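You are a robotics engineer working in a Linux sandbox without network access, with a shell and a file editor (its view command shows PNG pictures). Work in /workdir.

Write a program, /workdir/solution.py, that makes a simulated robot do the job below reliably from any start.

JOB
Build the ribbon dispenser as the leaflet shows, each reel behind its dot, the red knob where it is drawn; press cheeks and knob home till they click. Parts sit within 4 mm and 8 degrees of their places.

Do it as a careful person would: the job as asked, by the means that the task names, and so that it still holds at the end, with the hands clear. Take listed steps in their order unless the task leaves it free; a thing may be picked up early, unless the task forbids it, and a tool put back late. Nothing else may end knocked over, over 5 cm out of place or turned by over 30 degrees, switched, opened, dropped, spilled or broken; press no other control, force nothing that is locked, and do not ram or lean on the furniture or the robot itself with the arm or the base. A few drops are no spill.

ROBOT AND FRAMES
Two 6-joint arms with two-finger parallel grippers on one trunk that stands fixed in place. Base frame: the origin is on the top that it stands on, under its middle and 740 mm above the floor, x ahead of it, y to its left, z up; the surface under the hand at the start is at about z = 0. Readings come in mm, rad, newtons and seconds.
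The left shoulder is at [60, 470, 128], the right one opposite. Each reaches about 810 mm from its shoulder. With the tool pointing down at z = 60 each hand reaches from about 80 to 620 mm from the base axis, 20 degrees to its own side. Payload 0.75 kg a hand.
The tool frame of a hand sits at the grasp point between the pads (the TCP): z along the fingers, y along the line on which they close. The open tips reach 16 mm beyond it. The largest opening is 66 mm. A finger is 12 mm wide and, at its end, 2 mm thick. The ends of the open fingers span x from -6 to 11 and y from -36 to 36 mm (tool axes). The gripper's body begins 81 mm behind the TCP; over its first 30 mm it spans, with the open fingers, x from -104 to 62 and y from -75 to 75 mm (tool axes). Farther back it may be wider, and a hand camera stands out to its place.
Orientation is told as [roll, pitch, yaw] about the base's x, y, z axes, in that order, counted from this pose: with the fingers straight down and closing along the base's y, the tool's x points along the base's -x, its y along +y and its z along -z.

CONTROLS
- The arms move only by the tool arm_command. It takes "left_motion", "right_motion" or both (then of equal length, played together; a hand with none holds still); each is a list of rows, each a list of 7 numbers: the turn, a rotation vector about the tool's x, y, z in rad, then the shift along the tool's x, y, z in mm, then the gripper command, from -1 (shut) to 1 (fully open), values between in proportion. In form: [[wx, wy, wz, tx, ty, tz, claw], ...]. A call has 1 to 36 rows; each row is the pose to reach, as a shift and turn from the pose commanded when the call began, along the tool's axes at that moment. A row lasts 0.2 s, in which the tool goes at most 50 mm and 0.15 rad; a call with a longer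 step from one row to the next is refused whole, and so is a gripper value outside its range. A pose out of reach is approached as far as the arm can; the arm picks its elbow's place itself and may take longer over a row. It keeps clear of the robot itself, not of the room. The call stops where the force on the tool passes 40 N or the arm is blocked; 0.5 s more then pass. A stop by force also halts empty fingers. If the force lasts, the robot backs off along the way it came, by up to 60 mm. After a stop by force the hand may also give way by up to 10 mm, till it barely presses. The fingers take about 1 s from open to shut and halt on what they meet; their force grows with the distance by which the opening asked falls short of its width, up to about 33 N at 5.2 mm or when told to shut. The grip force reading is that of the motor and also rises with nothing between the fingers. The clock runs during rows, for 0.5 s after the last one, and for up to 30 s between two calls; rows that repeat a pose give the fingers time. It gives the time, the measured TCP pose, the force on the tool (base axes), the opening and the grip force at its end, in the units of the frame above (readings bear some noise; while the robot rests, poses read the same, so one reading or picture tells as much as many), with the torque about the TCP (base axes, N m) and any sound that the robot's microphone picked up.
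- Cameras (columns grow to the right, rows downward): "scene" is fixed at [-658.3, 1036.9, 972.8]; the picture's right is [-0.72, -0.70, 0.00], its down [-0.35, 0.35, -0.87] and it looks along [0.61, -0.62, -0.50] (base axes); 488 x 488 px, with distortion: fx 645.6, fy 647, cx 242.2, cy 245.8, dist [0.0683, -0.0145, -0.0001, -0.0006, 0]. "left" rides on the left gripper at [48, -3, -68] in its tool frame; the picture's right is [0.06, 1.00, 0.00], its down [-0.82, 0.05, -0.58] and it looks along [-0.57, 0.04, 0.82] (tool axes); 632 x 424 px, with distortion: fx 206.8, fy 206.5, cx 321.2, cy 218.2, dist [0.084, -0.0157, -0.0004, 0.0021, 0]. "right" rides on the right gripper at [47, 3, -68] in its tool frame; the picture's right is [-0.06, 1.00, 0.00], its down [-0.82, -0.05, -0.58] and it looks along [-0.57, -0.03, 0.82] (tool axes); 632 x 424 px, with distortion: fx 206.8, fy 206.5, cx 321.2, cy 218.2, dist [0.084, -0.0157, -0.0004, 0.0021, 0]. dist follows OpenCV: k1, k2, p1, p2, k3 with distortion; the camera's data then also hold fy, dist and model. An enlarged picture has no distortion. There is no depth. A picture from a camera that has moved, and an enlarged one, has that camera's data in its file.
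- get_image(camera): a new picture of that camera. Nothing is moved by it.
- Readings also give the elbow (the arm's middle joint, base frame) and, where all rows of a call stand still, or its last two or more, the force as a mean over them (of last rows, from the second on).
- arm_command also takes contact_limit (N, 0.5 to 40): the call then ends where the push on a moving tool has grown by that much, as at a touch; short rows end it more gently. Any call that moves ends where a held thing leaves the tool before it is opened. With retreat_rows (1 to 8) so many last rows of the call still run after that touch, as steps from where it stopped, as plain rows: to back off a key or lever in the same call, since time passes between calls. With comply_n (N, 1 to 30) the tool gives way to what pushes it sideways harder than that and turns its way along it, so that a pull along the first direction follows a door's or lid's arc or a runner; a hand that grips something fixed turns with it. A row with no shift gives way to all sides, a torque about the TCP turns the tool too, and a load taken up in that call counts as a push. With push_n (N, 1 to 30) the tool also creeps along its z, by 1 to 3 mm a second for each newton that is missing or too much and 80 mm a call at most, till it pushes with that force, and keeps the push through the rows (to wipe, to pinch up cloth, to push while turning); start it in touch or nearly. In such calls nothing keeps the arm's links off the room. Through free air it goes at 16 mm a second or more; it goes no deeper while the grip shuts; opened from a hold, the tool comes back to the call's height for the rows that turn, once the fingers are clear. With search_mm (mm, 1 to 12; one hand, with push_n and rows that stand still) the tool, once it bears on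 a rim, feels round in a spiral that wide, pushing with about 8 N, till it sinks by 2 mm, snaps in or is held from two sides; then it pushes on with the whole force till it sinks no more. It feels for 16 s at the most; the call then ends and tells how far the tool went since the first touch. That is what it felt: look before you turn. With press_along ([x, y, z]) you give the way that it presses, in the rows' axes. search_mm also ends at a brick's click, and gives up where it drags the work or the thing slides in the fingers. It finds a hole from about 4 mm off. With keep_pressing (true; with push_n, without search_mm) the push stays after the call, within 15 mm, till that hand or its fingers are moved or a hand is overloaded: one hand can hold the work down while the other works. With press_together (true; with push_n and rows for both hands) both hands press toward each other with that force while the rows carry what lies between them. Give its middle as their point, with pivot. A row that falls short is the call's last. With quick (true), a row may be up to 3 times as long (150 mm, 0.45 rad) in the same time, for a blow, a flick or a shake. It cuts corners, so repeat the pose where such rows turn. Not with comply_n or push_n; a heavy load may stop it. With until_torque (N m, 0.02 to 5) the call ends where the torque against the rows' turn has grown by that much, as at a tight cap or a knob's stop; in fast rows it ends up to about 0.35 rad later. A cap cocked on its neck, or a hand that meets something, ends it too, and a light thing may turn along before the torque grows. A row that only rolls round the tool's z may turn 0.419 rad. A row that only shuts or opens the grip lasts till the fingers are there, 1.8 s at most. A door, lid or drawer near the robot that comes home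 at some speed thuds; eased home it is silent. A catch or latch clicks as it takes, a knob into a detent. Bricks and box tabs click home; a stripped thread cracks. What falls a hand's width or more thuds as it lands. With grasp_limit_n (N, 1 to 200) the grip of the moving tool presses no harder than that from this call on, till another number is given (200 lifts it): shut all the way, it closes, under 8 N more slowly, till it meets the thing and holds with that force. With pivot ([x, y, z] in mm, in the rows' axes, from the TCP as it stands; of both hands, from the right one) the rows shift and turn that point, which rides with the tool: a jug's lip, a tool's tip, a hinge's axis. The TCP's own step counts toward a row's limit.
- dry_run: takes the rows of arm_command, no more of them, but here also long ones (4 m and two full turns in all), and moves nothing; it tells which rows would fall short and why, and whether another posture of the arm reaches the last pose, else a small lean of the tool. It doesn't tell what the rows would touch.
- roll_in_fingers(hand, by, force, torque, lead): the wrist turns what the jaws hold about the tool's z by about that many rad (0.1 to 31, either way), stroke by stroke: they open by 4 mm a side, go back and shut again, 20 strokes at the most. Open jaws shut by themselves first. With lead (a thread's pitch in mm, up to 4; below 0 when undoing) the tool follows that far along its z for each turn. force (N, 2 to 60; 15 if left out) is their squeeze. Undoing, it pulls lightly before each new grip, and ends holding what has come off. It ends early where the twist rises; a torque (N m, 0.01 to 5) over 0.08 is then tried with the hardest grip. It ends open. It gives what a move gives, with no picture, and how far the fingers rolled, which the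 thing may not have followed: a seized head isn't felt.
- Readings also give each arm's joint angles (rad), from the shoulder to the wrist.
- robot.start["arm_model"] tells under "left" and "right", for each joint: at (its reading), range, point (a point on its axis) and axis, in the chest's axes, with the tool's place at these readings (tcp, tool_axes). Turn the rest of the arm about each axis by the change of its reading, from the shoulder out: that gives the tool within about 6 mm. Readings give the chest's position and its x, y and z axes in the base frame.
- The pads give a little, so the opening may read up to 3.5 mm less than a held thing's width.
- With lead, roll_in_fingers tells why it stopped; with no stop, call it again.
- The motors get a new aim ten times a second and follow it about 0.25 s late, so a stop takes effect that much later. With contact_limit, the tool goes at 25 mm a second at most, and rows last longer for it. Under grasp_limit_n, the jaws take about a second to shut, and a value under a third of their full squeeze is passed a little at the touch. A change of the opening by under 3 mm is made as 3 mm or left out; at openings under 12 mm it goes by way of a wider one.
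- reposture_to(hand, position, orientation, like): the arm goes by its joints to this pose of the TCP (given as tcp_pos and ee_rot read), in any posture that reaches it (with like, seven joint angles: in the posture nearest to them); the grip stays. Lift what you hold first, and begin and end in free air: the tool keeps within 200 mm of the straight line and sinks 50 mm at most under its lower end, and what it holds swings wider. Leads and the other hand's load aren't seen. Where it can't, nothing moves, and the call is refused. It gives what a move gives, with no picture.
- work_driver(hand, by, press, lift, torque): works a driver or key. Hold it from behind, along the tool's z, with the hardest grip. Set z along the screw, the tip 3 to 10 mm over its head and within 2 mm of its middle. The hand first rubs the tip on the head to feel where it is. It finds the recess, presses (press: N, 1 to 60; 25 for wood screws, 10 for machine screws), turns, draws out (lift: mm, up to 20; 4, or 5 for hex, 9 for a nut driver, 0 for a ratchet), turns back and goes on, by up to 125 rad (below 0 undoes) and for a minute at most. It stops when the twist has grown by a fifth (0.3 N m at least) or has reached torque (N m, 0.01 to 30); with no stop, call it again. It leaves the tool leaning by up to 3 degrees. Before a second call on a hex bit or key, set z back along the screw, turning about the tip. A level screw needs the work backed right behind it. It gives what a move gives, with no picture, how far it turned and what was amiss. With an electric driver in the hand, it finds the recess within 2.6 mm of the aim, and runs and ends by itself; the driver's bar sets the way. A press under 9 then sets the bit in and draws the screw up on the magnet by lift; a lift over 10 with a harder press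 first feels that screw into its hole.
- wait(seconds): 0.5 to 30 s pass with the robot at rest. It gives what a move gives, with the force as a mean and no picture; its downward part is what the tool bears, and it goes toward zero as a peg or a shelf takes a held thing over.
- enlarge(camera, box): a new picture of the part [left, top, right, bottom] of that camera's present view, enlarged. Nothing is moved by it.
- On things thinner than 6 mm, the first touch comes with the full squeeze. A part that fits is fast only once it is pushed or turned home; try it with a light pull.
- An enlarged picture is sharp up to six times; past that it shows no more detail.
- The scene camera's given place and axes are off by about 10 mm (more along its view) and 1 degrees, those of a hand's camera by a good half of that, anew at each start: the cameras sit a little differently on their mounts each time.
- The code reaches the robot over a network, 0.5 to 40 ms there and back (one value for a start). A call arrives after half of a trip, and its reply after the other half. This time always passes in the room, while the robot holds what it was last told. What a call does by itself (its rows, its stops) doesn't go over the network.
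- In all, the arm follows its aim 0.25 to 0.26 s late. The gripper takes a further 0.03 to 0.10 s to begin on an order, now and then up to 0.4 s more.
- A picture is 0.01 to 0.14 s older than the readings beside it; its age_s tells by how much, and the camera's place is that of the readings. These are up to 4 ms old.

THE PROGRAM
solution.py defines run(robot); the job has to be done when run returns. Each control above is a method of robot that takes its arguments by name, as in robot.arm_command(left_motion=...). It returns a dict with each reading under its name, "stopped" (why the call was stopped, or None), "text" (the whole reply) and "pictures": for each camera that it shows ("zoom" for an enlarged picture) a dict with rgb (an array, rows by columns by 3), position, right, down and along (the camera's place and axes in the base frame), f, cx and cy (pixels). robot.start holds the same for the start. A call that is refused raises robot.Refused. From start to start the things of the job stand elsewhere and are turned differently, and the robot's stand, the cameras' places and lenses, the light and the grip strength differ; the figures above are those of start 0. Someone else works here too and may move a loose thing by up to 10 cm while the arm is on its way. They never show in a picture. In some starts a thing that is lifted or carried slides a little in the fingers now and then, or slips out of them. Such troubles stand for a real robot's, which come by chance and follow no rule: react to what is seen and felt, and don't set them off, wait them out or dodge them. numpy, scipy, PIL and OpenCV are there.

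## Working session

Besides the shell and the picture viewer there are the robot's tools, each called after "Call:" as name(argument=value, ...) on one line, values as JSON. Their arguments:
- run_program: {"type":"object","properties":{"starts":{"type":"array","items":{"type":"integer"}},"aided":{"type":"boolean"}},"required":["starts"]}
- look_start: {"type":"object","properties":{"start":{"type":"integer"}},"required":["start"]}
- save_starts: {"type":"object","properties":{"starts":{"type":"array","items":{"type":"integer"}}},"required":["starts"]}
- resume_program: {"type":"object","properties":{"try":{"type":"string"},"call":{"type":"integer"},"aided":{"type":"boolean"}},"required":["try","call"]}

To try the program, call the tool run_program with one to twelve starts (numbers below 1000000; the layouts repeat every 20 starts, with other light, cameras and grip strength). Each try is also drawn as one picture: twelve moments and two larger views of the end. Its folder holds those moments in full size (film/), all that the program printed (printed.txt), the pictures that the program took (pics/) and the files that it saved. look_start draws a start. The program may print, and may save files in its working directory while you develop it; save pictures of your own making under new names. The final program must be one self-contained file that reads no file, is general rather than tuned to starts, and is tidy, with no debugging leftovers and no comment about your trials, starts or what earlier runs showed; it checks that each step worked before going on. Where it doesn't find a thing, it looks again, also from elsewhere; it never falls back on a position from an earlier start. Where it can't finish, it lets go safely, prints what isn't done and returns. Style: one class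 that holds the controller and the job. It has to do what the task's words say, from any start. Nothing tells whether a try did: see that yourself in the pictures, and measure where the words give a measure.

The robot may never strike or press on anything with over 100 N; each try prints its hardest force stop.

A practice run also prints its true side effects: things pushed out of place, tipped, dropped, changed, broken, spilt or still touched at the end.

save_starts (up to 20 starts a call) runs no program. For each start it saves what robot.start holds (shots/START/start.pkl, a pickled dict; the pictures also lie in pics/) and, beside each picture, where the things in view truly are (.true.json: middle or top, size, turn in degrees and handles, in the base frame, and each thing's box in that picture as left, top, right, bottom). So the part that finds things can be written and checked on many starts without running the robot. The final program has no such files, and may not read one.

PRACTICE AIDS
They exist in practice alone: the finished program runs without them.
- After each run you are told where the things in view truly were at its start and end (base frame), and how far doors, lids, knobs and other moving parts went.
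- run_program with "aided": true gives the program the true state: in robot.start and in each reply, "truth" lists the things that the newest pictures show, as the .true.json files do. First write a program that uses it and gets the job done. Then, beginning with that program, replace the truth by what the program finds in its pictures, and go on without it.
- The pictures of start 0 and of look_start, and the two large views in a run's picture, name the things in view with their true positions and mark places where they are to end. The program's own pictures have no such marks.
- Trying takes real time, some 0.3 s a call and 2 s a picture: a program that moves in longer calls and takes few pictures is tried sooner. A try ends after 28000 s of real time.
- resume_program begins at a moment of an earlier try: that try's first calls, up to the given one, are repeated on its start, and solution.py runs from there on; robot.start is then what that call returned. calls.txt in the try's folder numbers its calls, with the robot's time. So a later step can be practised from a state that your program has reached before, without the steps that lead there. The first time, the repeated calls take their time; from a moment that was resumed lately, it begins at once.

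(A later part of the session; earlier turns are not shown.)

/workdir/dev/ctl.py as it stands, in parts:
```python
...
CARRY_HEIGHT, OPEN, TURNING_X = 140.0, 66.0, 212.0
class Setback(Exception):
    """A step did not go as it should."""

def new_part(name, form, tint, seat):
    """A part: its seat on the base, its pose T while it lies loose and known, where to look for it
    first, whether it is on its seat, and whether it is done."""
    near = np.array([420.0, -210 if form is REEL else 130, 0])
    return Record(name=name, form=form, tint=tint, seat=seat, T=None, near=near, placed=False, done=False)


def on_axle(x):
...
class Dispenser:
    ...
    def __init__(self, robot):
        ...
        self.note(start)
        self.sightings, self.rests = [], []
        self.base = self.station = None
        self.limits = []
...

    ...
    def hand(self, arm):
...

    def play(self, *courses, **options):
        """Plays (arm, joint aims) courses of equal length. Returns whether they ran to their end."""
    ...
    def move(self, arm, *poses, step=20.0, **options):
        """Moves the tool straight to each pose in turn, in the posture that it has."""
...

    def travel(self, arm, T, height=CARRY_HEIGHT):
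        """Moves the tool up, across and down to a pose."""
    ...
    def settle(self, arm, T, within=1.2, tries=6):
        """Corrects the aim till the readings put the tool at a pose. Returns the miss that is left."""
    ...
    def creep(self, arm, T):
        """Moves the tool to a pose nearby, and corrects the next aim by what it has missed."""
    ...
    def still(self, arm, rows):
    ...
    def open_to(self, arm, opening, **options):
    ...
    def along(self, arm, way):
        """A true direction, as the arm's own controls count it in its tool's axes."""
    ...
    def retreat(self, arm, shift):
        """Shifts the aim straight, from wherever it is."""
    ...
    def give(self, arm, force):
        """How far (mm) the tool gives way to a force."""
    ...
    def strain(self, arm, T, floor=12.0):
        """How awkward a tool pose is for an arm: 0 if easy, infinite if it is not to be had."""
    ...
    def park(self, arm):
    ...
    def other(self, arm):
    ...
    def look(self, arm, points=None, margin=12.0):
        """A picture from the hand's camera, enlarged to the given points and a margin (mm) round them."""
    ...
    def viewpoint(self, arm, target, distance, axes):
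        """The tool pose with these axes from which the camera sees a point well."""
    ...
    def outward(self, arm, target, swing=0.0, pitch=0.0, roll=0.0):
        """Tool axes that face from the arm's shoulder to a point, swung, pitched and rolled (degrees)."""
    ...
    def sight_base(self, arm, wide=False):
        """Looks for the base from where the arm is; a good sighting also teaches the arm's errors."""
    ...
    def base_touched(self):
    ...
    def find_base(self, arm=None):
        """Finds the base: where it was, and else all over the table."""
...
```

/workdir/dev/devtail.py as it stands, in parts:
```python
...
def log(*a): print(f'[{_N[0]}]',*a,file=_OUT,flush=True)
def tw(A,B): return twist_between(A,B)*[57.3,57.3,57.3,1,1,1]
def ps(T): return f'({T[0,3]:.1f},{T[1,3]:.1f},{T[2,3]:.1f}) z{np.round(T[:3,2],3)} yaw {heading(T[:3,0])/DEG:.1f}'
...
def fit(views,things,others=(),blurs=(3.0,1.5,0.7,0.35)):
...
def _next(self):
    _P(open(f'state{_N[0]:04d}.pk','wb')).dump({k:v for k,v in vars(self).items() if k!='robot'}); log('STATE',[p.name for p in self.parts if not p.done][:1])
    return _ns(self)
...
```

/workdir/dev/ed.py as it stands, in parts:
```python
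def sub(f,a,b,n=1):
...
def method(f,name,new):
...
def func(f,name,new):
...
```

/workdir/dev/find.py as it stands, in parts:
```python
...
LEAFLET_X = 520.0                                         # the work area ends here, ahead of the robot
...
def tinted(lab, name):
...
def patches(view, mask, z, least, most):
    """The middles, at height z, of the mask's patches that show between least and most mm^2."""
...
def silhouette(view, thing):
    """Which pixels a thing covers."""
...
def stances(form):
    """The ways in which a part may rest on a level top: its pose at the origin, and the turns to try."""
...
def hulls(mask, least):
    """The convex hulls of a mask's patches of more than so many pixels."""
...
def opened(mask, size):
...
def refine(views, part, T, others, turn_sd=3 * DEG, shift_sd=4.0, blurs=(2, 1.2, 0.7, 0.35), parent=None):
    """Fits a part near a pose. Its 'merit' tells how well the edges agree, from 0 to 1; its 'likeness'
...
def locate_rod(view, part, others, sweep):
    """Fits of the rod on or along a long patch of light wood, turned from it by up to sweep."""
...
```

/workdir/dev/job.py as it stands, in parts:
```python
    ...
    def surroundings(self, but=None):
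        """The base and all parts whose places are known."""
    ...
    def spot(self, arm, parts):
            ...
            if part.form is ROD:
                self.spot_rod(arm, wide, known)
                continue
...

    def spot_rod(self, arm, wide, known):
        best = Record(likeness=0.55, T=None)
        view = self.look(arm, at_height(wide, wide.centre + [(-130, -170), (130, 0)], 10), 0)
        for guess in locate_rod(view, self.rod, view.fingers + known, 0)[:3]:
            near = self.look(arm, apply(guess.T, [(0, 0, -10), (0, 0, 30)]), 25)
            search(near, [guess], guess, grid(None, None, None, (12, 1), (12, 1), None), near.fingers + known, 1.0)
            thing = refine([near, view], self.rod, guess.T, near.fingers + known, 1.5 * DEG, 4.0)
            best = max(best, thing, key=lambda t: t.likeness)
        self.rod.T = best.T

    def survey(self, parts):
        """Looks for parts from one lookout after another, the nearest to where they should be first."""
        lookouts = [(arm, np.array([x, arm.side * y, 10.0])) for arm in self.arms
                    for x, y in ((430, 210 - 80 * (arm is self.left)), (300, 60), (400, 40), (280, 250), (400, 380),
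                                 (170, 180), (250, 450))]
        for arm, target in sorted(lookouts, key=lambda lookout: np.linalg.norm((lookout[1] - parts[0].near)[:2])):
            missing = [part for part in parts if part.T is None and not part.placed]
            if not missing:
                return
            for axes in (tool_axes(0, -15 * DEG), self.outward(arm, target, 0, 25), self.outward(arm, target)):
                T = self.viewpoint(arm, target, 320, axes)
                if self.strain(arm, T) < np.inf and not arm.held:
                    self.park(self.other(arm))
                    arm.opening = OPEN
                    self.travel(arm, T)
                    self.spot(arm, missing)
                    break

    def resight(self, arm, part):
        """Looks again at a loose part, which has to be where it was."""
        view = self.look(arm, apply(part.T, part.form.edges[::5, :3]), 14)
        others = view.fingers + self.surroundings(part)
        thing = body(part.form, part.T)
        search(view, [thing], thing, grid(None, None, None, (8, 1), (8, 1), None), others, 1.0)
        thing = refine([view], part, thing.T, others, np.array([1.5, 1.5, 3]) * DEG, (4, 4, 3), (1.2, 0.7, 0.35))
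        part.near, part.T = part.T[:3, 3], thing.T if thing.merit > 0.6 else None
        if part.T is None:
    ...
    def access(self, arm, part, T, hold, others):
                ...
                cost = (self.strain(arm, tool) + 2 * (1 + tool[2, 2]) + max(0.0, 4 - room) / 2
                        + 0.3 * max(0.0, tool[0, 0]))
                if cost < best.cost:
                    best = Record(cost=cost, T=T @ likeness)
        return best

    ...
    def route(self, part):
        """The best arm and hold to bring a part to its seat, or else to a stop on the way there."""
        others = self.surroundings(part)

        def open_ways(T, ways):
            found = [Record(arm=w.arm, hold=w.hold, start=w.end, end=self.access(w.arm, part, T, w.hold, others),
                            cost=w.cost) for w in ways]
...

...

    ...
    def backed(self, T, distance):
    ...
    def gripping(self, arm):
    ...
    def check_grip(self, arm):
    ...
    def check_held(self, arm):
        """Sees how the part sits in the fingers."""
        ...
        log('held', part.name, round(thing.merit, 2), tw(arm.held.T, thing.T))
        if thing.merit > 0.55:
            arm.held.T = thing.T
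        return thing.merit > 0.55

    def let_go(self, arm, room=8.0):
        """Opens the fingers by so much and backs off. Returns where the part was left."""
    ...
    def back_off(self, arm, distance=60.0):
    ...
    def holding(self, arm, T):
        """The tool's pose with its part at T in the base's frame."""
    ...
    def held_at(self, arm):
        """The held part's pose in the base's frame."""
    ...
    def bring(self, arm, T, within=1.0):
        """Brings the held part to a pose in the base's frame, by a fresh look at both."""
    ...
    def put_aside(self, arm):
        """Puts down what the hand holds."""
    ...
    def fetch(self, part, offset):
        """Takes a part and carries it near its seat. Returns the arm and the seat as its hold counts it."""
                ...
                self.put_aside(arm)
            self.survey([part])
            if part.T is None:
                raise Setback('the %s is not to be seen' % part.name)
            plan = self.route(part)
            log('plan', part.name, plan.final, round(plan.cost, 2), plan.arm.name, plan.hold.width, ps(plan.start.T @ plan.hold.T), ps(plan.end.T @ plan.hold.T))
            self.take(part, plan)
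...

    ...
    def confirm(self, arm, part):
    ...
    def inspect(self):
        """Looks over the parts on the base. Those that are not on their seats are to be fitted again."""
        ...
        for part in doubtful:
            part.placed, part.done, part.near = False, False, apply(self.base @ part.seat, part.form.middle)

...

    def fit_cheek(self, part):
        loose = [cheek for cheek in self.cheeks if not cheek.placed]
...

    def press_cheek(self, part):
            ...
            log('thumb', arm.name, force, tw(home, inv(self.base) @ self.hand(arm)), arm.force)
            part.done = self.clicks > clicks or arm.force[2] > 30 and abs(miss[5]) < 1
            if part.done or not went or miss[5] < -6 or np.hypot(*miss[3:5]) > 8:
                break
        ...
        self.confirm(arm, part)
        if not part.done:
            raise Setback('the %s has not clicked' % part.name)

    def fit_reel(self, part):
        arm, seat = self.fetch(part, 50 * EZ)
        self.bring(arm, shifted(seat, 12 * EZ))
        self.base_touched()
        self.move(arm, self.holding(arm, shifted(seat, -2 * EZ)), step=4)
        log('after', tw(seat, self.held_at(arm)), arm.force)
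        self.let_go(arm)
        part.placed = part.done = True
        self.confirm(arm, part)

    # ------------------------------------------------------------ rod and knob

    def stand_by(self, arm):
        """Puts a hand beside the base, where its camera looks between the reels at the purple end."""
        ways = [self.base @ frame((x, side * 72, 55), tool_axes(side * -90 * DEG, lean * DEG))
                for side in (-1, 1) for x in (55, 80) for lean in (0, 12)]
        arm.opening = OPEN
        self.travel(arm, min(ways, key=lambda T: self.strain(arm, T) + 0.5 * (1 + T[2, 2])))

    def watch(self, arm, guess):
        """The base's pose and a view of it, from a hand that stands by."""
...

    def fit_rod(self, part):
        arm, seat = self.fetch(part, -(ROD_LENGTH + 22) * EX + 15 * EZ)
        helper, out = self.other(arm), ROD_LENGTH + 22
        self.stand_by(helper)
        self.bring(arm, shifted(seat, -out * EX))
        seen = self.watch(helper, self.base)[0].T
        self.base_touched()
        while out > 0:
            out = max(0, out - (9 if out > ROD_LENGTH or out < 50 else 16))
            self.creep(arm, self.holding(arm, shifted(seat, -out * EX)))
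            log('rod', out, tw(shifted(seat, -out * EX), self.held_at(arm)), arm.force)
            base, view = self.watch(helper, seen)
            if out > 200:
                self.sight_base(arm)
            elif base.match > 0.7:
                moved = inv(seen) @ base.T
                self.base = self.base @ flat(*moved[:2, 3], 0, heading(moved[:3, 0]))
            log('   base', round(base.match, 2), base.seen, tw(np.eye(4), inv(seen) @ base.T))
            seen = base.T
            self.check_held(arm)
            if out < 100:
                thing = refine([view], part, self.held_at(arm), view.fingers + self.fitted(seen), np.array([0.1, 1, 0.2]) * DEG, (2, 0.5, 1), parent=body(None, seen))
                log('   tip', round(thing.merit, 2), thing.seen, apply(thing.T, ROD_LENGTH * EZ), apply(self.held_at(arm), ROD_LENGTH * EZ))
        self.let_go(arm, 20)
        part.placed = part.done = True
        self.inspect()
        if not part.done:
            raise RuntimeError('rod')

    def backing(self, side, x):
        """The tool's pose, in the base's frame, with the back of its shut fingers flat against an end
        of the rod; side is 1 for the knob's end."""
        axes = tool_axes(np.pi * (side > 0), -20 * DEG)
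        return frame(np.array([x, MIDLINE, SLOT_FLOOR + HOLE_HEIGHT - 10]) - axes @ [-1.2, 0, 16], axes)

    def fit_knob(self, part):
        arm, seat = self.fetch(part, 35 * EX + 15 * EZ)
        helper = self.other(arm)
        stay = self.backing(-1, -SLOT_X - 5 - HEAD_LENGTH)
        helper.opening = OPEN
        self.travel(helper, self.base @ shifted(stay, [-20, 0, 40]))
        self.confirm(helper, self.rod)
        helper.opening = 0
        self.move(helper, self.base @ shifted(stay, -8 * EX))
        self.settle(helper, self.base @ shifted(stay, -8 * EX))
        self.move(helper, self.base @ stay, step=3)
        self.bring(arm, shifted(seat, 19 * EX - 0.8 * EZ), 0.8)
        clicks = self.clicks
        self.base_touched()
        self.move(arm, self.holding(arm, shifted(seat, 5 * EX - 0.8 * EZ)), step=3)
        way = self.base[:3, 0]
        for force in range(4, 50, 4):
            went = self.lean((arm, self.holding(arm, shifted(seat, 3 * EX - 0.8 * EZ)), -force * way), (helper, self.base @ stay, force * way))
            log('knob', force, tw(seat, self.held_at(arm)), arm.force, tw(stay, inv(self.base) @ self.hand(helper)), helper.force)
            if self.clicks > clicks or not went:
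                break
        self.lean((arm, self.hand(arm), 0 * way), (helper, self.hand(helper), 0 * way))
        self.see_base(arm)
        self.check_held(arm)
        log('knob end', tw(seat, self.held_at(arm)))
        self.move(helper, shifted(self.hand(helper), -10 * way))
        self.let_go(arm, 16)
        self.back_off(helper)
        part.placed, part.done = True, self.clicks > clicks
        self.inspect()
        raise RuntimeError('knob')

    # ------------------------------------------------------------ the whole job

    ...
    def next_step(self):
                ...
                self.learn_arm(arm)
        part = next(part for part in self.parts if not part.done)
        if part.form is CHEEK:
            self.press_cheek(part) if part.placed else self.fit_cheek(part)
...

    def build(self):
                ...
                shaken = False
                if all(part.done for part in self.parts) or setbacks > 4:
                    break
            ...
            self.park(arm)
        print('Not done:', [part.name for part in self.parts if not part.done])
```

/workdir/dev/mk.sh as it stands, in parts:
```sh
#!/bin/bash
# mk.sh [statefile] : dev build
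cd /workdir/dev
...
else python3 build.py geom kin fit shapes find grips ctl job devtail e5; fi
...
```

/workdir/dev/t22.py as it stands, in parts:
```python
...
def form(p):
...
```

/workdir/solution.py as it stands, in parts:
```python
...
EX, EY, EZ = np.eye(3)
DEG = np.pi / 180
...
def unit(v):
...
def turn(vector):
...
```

```bash
cd /workdir/dev && cp job.py job_v2.py && cp ctl.py ctl_v2.py && python3 - <<'E'
from ed import *
func('ctl.py','new_part','''
def new_part(name, form, tint, seat):
    """A part: its seat on the base, its pose T while it lies loose and known, where to look for it
    first, whether it is on its seat, whether it has yet to click, and the grips that have failed on it."""
    return Record(name=name, form=form, tint=tint, seat=seat, T=None, placed=False, failed=[],
                  near=np.array([420.0, -210 if form is REEL else 130, 0]), unclicked=form is CHEEK or form is KNOB)
''')
sub('ctl.py','''        self.sightings, self.rests = [], []
''','''        self.sightings, self.rests, self.surveys = [], [], 0
''')
method('job.py','spot','''
    def spot(self, arm, parts, thorough):
        """Looks for parts from where the arm is."""
        wide = self.look(arm)
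        for part in parts:
            known = self.surroundings()
            if part.form is ROD:
                self.spot_rod(arm, wide, known)
                continue
            for seed in seeds(wide, part, [thing for thing in known if thing.form is CHEEK], self.base, thorough)[:5]:
                if not hidden(seed[None], eye_of(wide), wide.fingers)[0]:
                    view = self.look(arm, seed, 50)
                    thing = locate(view, part, seed, view.fingers + known)
                    if thorough and thing.likeness < 0.75:
                        thing = max(thing, locate(view, part, seed, view.fingers + known, True), key=lambda t: t.likeness)
                    log('spot', part.name, round(thing.likeness, 2), ps(thing.T))
                    if thing.likeness > 0.6:
                        part.T = thing.T
                        break
        for part in parts:
            if part.T is not None and self.on_seat(part, inv(self.base) @ part.T):
                part.T, part.placed = None, True
''')
method('job.py','spot_rod','''
    def spot_rod(self, arm, wide, known):
        best = Record(likeness=0.55, T=None)
        view = self.look(arm, at_height(wide, wide.centre + [(-130, -170), (130, 0)], 10), 0)
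        guesses = locate_rod(view, self.rod, view.fingers + known, 0)[:3]
        if self.rod.taken:
            guesses += locate_threaded_rod(wide, self.base @ self.rod.seat, wide.fingers + known)
        for guess in guesses:
            near = self.look(arm, apply(guess.T, [(0, 0, -10), (0, 0, 30)]), 25)
            search(near, [guess], guess, grid(None, None, None, (12, 1), (12, 1), None), near.fingers + known, 1.0)
            thing = refine([near, view], self.rod, guess.T, near.fingers + known, 1.5 * DEG, 4.0)
            log('spot rod', round(thing.likeness, 2), ps(thing.T))
            best = max(best, thing, key=lambda t: t.likeness)
        self.rod.T = best.T
''')
method('job.py','survey','''
    def survey(self, parts):
        """Looks for parts from one lookout after another, the nearest to where they should be first."""
        near = parts[0].near
        spots = [(arm, np.array([x, arm.side * y, 10.0])) for arm in self.arms
                 for x, y in ((430, 210 - 80 * (arm is self.left)), (300, 60), (400, 40), (280, 250), (400, 380),
                              (170, 180), (250, 450))]
        lookouts = [(arm, target, 0) for arm, target in sorted(spots, key=lambda spot: np.linalg.norm((spot[1] - near)[:2]))]
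        thorough = any(part.taken for part in parts)
        if thorough:
            arms = sorted(self.arms, key=lambda arm: -arm.side * near[1])
            lookouts[:0] = [(arm, near * [1, 1, 0], swing) for swing in (0, 70, -70) for arm in arms][self.surveys % 3:][:3]
        for arm, target, swing in lookouts:
            missing = [part for part in parts if part.T is None and not part.placed]
            if not missing:
                return
            for axes in (tool_axes(swing * DEG, -15 * DEG), self.outward(arm, target, swing, 25), self.outward(arm, target, swing)):
                T = self.viewpoint(arm, target, 320, axes)
                if self.strain(arm, T) < np.inf and not arm.held:
                    self.park(self.other(arm))
                    arm.opening = OPEN
                    self.travel(arm, T)
                    self.surveys += 1
                    self.spot(arm, missing, thorough)
                    break
''')
sub('ctl.py','T=None, placed=False, failed=[],','T=None, taken=False, placed=False, failed=[],')
sub('ctl.py','''first, whether it is on its seat, whether it has yet to click, and the grips that have failed on it."""''','''first, whether it has been taken, is on its seat and has yet to click, and the grips that failed on it."""''')
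sub('job.py','''                        + 0.3 * max(0.0, tool[0, 0]))
''','''                        + 0.3 * max(0.0, tool[0, 0])
                        + 2 * sum(np.linalg.norm(twist_between(tool, old) * [40, 40, 40, 1, 1, 1]) < 12 for old in part.failed))
''')
method('job.py','take','''
    def take(self, part, plan, lift=25.0):
        """Takes a part and lifts it clear."""
        arm, hold, part.T = plan.arm, plan.hold, plan.start.T
        part.failed.append(part.T @ hold.T)
        self.park(self.other(arm))
        arm.opening = OPEN
        self.travel(arm, self.backed(part.T @ hold.T, 75))
        self.resight(arm, part)
        arm.opening = min(hold.width + 18, OPEN)
        self.move(arm, self.backed(part.T @ hold.T, 40))
        self.settle(arm, self.backed(part.T @ hold.T, 40), 1.5, 3)
        self.resight(arm, part)
        part.taken = True
        if not self.move(arm, part.T @ hold.T, step=10):
            raise Setback('the fingers were stopped on their way to the %s' % part.name)
        self.settle(arm, part.T @ hold.T, 1.0, 3)
        slide = twist_between(inv(hold.T), inv(self.hand(arm)) @ part.T) * [0, 1, 0, 1, 0, 1]
        self.open_to(arm, 0)
        arm.held, part.T = Record(part=part, hold=hold, T=nudged(inv(hold.T), slide), setbacks=0), None
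        self.check_grip(arm)
        if lift:
            self.move(arm, shifted(self.hand(arm), lift * EZ), step=10)
        self.check_held(arm)
        part.failed.pop()
''')
sub('job.py','''        if thing.merit > 0.55:
            arm.held.T = thing.T
        return thing.merit > 0.55
''','''        if thing.merit > 0.55:
            arm.held.T = thing.T
        if np.linalg.norm(turn_of(arm.held.T @ arm.held.hold.T)) > 8 * DEG:
            arm.held.hold = Record(T=inv(arm.held.T), width=arm.held.hold.width)
''')
sub('job.py','''            self.survey([part])
            if part.T is None:
                raise Setback('the %s is not to be seen' % part.name)
            plan = self.route(part)
''','''            plan = self.route(part)
''')
sub('job.py','''        """The best arm and hold to bring a part to its seat, or else to a stop on the way there."""
        others''','''        """The best arm and hold to bring a part to its seat, or else to a stop on the way there."""
        self.survey([part])
        if part.T is None:
            raise Setback('the %s is not to be seen lying loose' % part.name)
        others''')
method('job.py','seated','''
    def on_seat(self, part, T):
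        """Whether a pose in the base's frame is the part's seat; a cheek stands higher till it has clicked."""
        shift = (T - part.seat)[:3, 3] - (3 * EZ if part.form is CHEEK and part.unclicked else 0)
        reach = np.array([3.5, 3.5, 6 if part.form is CHEEK and part.unclicked else 3.5])
        lean = min(np.linalg.norm(turn_of(T @ likeness @ inv(part.seat))) for likeness in likenesses(part.form))
        return np.linalg.norm(shift / reach) < 1 and lean < 8 * DEG

    def seated(self, view, part):
        """Whether a view shows the part on its seat."""
        others, base = view.fingers + self.surroundings(part), body(None, self.base)
        for raised in (0, 5) if part.form is CHEEK and part.unclicked else (0,):
            thing = refine([view], part, shifted(part.seat, raised * EZ), others, parent=base)
            log('seat', part.name, round(thing.likeness, 2), round(thing.merit, 2), tw(part.seat, thing.T))
            if thing.merit > 0.62 and self.on_seat(part, thing.T):
                return True
        return False
''')
sub('job.py',"part.placed, part.done, part.near = False, False, apply(self.base @ part.seat, part.form.middle)","part.placed, part.near = False, apply(self.base @ part.seat, part.form.middle)")
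method('job.py','fit_cheek','''
    def feel_in(self, arm, seat, spiral):
        """Presses the held part down till it finds its opening. Returns whether it is well inside."""
        self.base_touched()
        self.play(self.still(arm, 3), push_n=8, press_along=self.along(arm, -unit(self.give(arm, EZ))), search_mm=spiral)
        self.check_held(arm)
        self.sight_base(arm)
        miss = twist_between(seat, self.held_at(arm))
        log('felt', tw(seat, self.held_at(arm)), arm.force)
        depth = 7.5 if arm.held.part.form is CHEEK else 5.0
        return miss[5] < depth and np.hypot(*miss[3:5]) < 4 and abs(miss[1]) < 8 * DEG

    def fit_cheek(self, part):
        loose = [cheek for cheek in self.cheeks if not cheek.placed]
        if not any(arm.held for arm in self.arms):
            self.survey(loose)
            for cheek, T in zip(loose, sorted([c.T for c in loose], key=lambda T: np.inf if T is None else -T[1, 3])):
                cheek.T = T
        clicks = self.clicks
        for spiral in (3, 3, 4, 5):
            arm, seat = self.fetch(part, 50 * EZ)
            self.bring(arm, shifted(seat, (DECK - SLOT_FLOOR + 2) * EZ))
            if self.feel_in(arm, seat, spiral) or self.clicks > clicks:
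                break
            self.retreat(arm, 35 * EZ)
            self.check_held(arm)
        else:
            raise Setback('the %s does not go into its slot' % part.name)
        self.let_go(arm, 30)
        part.placed, part.unclicked = True, self.clicks == clicks
        self.confirm(arm, part)
''')
sub('job.py','''            part.done = self.clicks > clicks or arm.force[2] > 30 and abs(miss[5]) < 1
            if part.done or not went''','''            part.unclicked = self.clicks == clicks and not (arm.force[2] > 30 and abs(miss[5]) < 1)
            if not part.unclicked or not went''')
sub('job.py','''        if not part.done:
            raise Setback('the %s has not clicked' % part.name)''','''        if part.unclicked:
            raise Setback('the %s has not clicked' % part.name)''')
method('job.py','fit_reel','''
    def fit_reel(self, part):
        arm, seat = self.fetch(part, 50 * EZ)
        self.bring(arm, shifted(seat, 14 * EZ), 1.5)
        self.base_touched()
        self.creep(arm, self.holding(arm, shifted(seat, 10 * EZ)))
        self.move(arm, self.holding(arm, shifted(seat, -1.5 * EZ)), step=4)
        log('after', tw(seat, self.held_at(arm)), arm.force)
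        if self.held_at(arm)[2, 3] - seat[2, 3] > 4.5:
            for spiral in (3, 4, 5):
                self.retreat(arm, 20 * EZ)
                self.bring(arm, shifted(seat, 10 * EZ))
                if self.feel_in(arm, seat, spiral):
                    break
            else:
                raise Setback('the %s does not go into its pocket' % part.name)
        self.let_go(arm)
        part.placed = True
        self.confirm(arm, part)
''')
method('job.py','watch','''
    def watch(self, arm, guess, first=False):
        """The base's pose, from a hand that stands by."""
        view = self.look(arm, apply(guess, [(x, y, z) for x in (-10, 125) for y, z in ((-48, 20), (3, 65))]), 0)
        base = body(BASE, np.eye(4), np.array([0.4 * first, 0.4 * first, 1.5]) * DEG, (4, 4, 1.5 * first), body(None, guess))
        things = [base] + [body(part.form, part.seat, parent=base) for part in self.cheeks[1:] + self.reels[2:]]
        search(view, things, base, grid(None, None, None, (18, 1), (4, 1), None), view.fingers, 1.0)
        fit([view], things, view.fingers, (1.5, 0.7, 0.35))
        return world(base)

    def threaded(self, T):
        """How far a rod at T reaches past the outer face of the pink cheek."""
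        tip = apply(inv(self.base @ self.rod.seat) @ T, ROD_LENGTH * EZ)
        return tip[2] if np.hypot(*tip[:2]) < 8 and tip[2] < ROD_LENGTH + 5 else -np.inf
''')
method('job.py','fit_rod','''
    def fit_rod(self, part):
        if not any(arm.held for arm in self.arms):
            self.survey([part])
        if part.T is not None and self.threaded(part.T) > 0:
            plan = self.route(part)
            self.take(part, plan, 0)
            arm, seat = plan.arm, inv(self.base) @ plan.end.T
            self.stand_by(self.other(arm))
        else:
            arm, seat = self.fetch(part, -(ROD_LENGTH + 22) * EX + 15 * EZ)
            self.stand_by(self.other(arm))
            self.bring(arm, shifted(seat, -(ROD_LENGTH + 16) * EX))
        self.thread(arm, seat)
        self.let_go(arm, 20)
        part.placed = True
        self.confirm(arm, part)

    def thread(self, arm, seat):
        """Feeds the rod in step by step. Where it takes the base along, it is drawn back and aimed anew."""
        helper = self.other(arm)
        seen = self.watch(helper, self.base, True)
        self.base_touched()
        out, aside = (seat - self.held_at(arm))[0, 3], np.zeros(3)
        asides = [np.array([0, y, z]) for y, z in ((0, 2.5), (0, -2.5), (2.5, 0), (-2.5, 0), (0, 5), (0, -5))]
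        while out > 0:
            out = max(0, out - (8 if out > ROD_LENGTH - 4 or 12 < out < 46 else 16))
            went = self.creep(arm, self.holding(arm, self.fed(seat, out, aside)))
            log('rod', round(out), tw(shifted(seat, -out * EX), self.held_at(arm)), arm.force)
            before, seen = seen, self.watch(helper, seen)
            moved = inv(before) @ seen
            self.base = self.base @ flat(*moved[:2, 3], 0, heading(moved[:3, 0]))
            self.check_held(arm)
            if out > 3 and (moved[0, 3] > 2.5 or not went):
                log('JAM', tw(np.eye(4), moved))
                if not asides:
                    raise Setback('the rod does not go through')
                out = (seat - self.held_at(arm))[0, 3] + 10
                self.creep(arm, self.holding(arm, self.fed(seat, out, aside)))
                aside = asides.pop(0)
                self.settle(arm, self.holding(arm, self.fed(seat, out, aside)), 1.2, 3)

    def fed(self, seat, out, aside):
        """The rod's pose so far out from its seat, with its tip aimed aside."""
        T, inside = shifted(seat, -out * EX), ROD_LENGTH - out
        if inside < 20:
            return shifted(T, aside)
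        hole = frame(seat[:3, 3] + 5 * EX)
        return hole @ frame(axes=turn(np.cross(EX, aside) / max(inside, 60))) @ inv(hole) @ T
''')
method('job.py','fit_knob','''
    def fit_knob(self, part):
        arm, seat = self.fetch(part, 35 * EX + 15 * EZ)
        helper, stay = self.other(arm), self.backing(-1, -SLOT_X - 5 - HEAD_LENGTH)
        helper.opening = OPEN
        self.travel(helper, self.base @ shifted(stay, [-20, 0, 40]))
        self.confirm(helper, self.rod)
        helper.opening = 0
        self.move(helper, self.base @ shifted(stay, -8 * EX))
        self.settle(helper, self.base @ shifted(stay, -8 * EX))
        self.move(helper, self.base @ stay, step=3)
        seat, clicks = shifted(seat, -0.8 * EZ), self.clicks
        self.bring(arm, shifted(seat, 19 * EX), 0.8)
        self.base_touched()
        self.move(arm, self.holding(arm, shifted(seat, 5 * EX)), step=3)
        way = self.base[:3, 0]
        for force in range(4, 46, 4):
            went = self.lean((arm, self.holding(arm, shifted(seat, 3 * EX)), -force * way), (helper, self.base @ stay, force * way))
            miss = twist_between(seat, self.held_at(arm))
            log('knob', force, tw(seat, self.held_at(arm)), arm.force, tw(stay, inv(self.base) @ self.hand(helper)), helper.force)
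            if self.clicks > clicks or not went or np.linalg.norm(miss[3:]) > 10:
                break
        part.unclicked = self.clicks == clicks
        self.lean((arm, self.hand(arm), 0 * way), (helper, self.hand(helper), 0 * way))
        self.move(helper, shifted(self.hand(helper), -10 * way))
        if part.unclicked:
            self.move(arm, shifted(self.hand(arm), 30 * way), step=8)
            raise Setback('the knob has not clicked')
        self.let_go(arm, 16)
        self.back_off(helper)
        part.placed = True
        self.inspect()
''')
method('job.py','recover','''
    def get_clear(self, arm):
        """Takes a hand away from the work, with what it still holds."""
        if arm.held and not self.gripping(arm):
            arm.held.part.near, arm.held = self.hand(arm)[:3, 3], None
        if arm.held and arm.held.part is self.rod and self.threaded(self.hand(arm) @ arm.held.T) > 0:
            for out in np.arange((self.rod.seat - self.held_at(arm))[0, 3] + 20, ROD_LENGTH + 40, 20):
                seat = frame(self.rod.seat[:3, 3], axes_with_z(EX, self.held_at(arm)[:3, 0]))
                self.creep(arm, self.holding(arm, shifted(seat, -out * EX)))
        if self.hand(arm)[2, 3] < 100:
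            if arm.held:
                self.retreat(arm, 50 * EZ)
            else:
                self.open_to(arm, min(arm.width + 12, OPEN))
                self.back_off(arm)
        if not arm.held and arm.opening < OPEN:
            self.open_to(arm, OPEN)

    def recover(self):
        """Gets both hands clear after a setback, and finds out how things stand."""
        for arm in self.arms:
            self.get_clear(arm)
        for part in self.parts:
            if part.T is not None:
                part.near, part.T = part.T[:3, 3], None
        if self.base is not None:
            self.base_touched()
            self.find_base()
        for arm in self.arms:
            if arm.held:
                arm.held.setbacks += 1
                if arm.held.setbacks > 1:
                    self.put_aside(arm)
        if self.station is not None:
            self.inspect()

    def undone(self):
        return [part for part in self.parts if part.unclicked or not part.placed]
''')
sub('job.py',"        part = next(part for part in self.parts if not part.done)\n","        part = self.undone()[0]\n        for arm in self.arms:\n            if arm.held and arm.held.part is not part:\n                self.put_aside(arm)\n")
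sub('job.py',"if all(part.done for part in self.parts) or setbacks > 4:","if not self.undone() or setbacks > 5:")
sub('job.py',"[part.name for part in self.parts if not part.done])","[part.name for part in self.undone()])")
sub('devtail.py',"[p.name for p in self.parts if not p.done][:1]","[p.name for p in self.undone()][:1]")

func('find.py','seeds','''
def seeds(view, part, known, base, on_base):
    """Places in front of the leaflet where a part may be, by its colour, leaving out things that are known."""
    light, per_mm = view.lab[..., 0], view.f[0] / eye_of(view)[2]
    coarse = np.stack(np.meshgrid(*[np.arange(4, n, 8) for n in view.size]), -1)
    near = cv2.resize(at_height(view, coarse, 0)[..., 0].clip(-1e3, 1e3), view.lab.shape[1::-1]) < LEAFLET_X
    mask = tinted(view.lab, part.tint)
    for thing in known + [body(BASE, base)] * (part.form is CHEEK or not on_base):
        mask &= ~silhouette(view, thing)
    masks, wood = [mask], tinted(view.lab, 'beech') & near
    if part.form is CHEEK and mask.any():
        grounds = [hulls(opened(m, 5 * per_mm), (70 * per_mm) ** 2) for m in (wood, near & (view.lab[..., 1] < -6))]
        masks = [mask & ground for ground in grounds] + [mask & (light < np.median(light[mask]) - 8)]
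    elif part.tint == 'yellow' and wood.any():
        tone = np.hypot(view.lab[..., 1], view.lab[..., 2]) + np.degrees(np.arctan2(view.lab[..., 2], view.lab[..., 1]))
        masks = [mask & (tone > np.median(tone[wood]) + more) for more in (30, 18, 8)] + [mask]
    least, most = (120, 1300) if part.form is KNOB else (260 if on_base else 150, 6000)
    height = 36 if part.form is REEL else part.form.middle[2] + 6
    places = []
    for mask in masks:
        for place in patches(view, opened(mask, 4 * per_mm), height, least, most):
            if place[0] < LEAFLET_X and all(np.linalg.norm(place - other) > 20 for other in places):
                places.append(place)
    return places
''')
func('find.py','locate','''
def locate(view, part, seed, others, askew=False):
    """The best fit of a part near the line of sight through a point: resting in any way on the table or
    a low top, or else askew or on something higher."""
    tries, pixel = [], project(view, seed)
    shifts = grid(None, None, None, (20, 2), (20, 2), None)
    rests = [(0.0, np.eye(3)), (8.0, np.eye(3))]
    if askew:
        rests = [(20.0, np.eye(3)), (28.0, np.eye(3))]
        rests += [(top, turn(turn(EZ * way) @ EX * lean * DEG)) for top, lean in ((10.0, 18), (22.0, 18), (18.0, 38))
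                  for way in np.arange(0, 360, 45) * DEG]
    for index, (stance, yaws) in enumerate(stances(part.form)):
        middle = apply(stance, part.form.middle)
        for top, lean in rests if index == 1 or part.form is REEL else rests[:2]:
            x, y, z = at_height(view, pixel, top + middle[2])
            for yaw in yaws:
                thing = body(part.form, frame((x, y, z), lean @ turn(EZ * yaw)) @ frame(-middle) @ stance)
                tries.append((search(view, [thing], thing, shifts, others, 2.5), thing.T))
    tries.sort(key=lambda t: -t[0])
    spread = (10 * DEG, 10.0, (3, 2, 1.2, 0.7, 0.35)) if askew else (np.array([3, 3, 8]) * DEG, (6, 6, 3))
    return max([refine([view], part, T, others, *spread) for _, T in tries[:12 if askew else 6]],
               key=lambda thing: thing.likeness)
''')
open('find.py','a').write('''

def locate_threaded_rod(view, seat, others):
    """The best fit of the rod part way through the cheeks, its head sagging."""
    tries = []
    for out in range(10, 215, 20):
        for sag in (0, 2, 4, 7):
            line_up = body(None, frame(seat[:3, 3], axes_with_z(seat[:3, 2] + EZ * sag * DEG)))
            thing = body(ROD, frame(-out * EZ), parent=line_up)
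            tries.append((search(view, [thing], thing, grid(None, None, None, (3, 1), (3, 1), (10, 1)), others), world(thing)))
    return [body(ROD, max(tries, key=lambda t: t[0])[1])]
''')
E
./mk.sh; tail -c 600 ../solution.py
```

```text
f k!='robot'}); log('STATE',[p.name for p in self.undone()][:1])
    return _ns(self)
Dispenser.next_step=_next
def resumed(robot,path):
    j=Dispenser.__new__(Dispenser); j.__dict__.update(_U(open(path,'rb')).load()); j.robot=_Rob(robot); _N[0]=int(path[-7:-3]); return j


for _n in('take','fetch','survey','spot','fit_cheek','fit_reel','fit_rod','fit_knob','let_go','bring','set_down','route','recover','put_aside'): _trace(_n)
_trace('resight',lambda s,r,arm,p:ps(p.T))
def run(robot):
    j=Dispenser(_Rob(robot))
    try: j.build()
    except Exception: log(_tb.format_exc()); print('FAILED')
```

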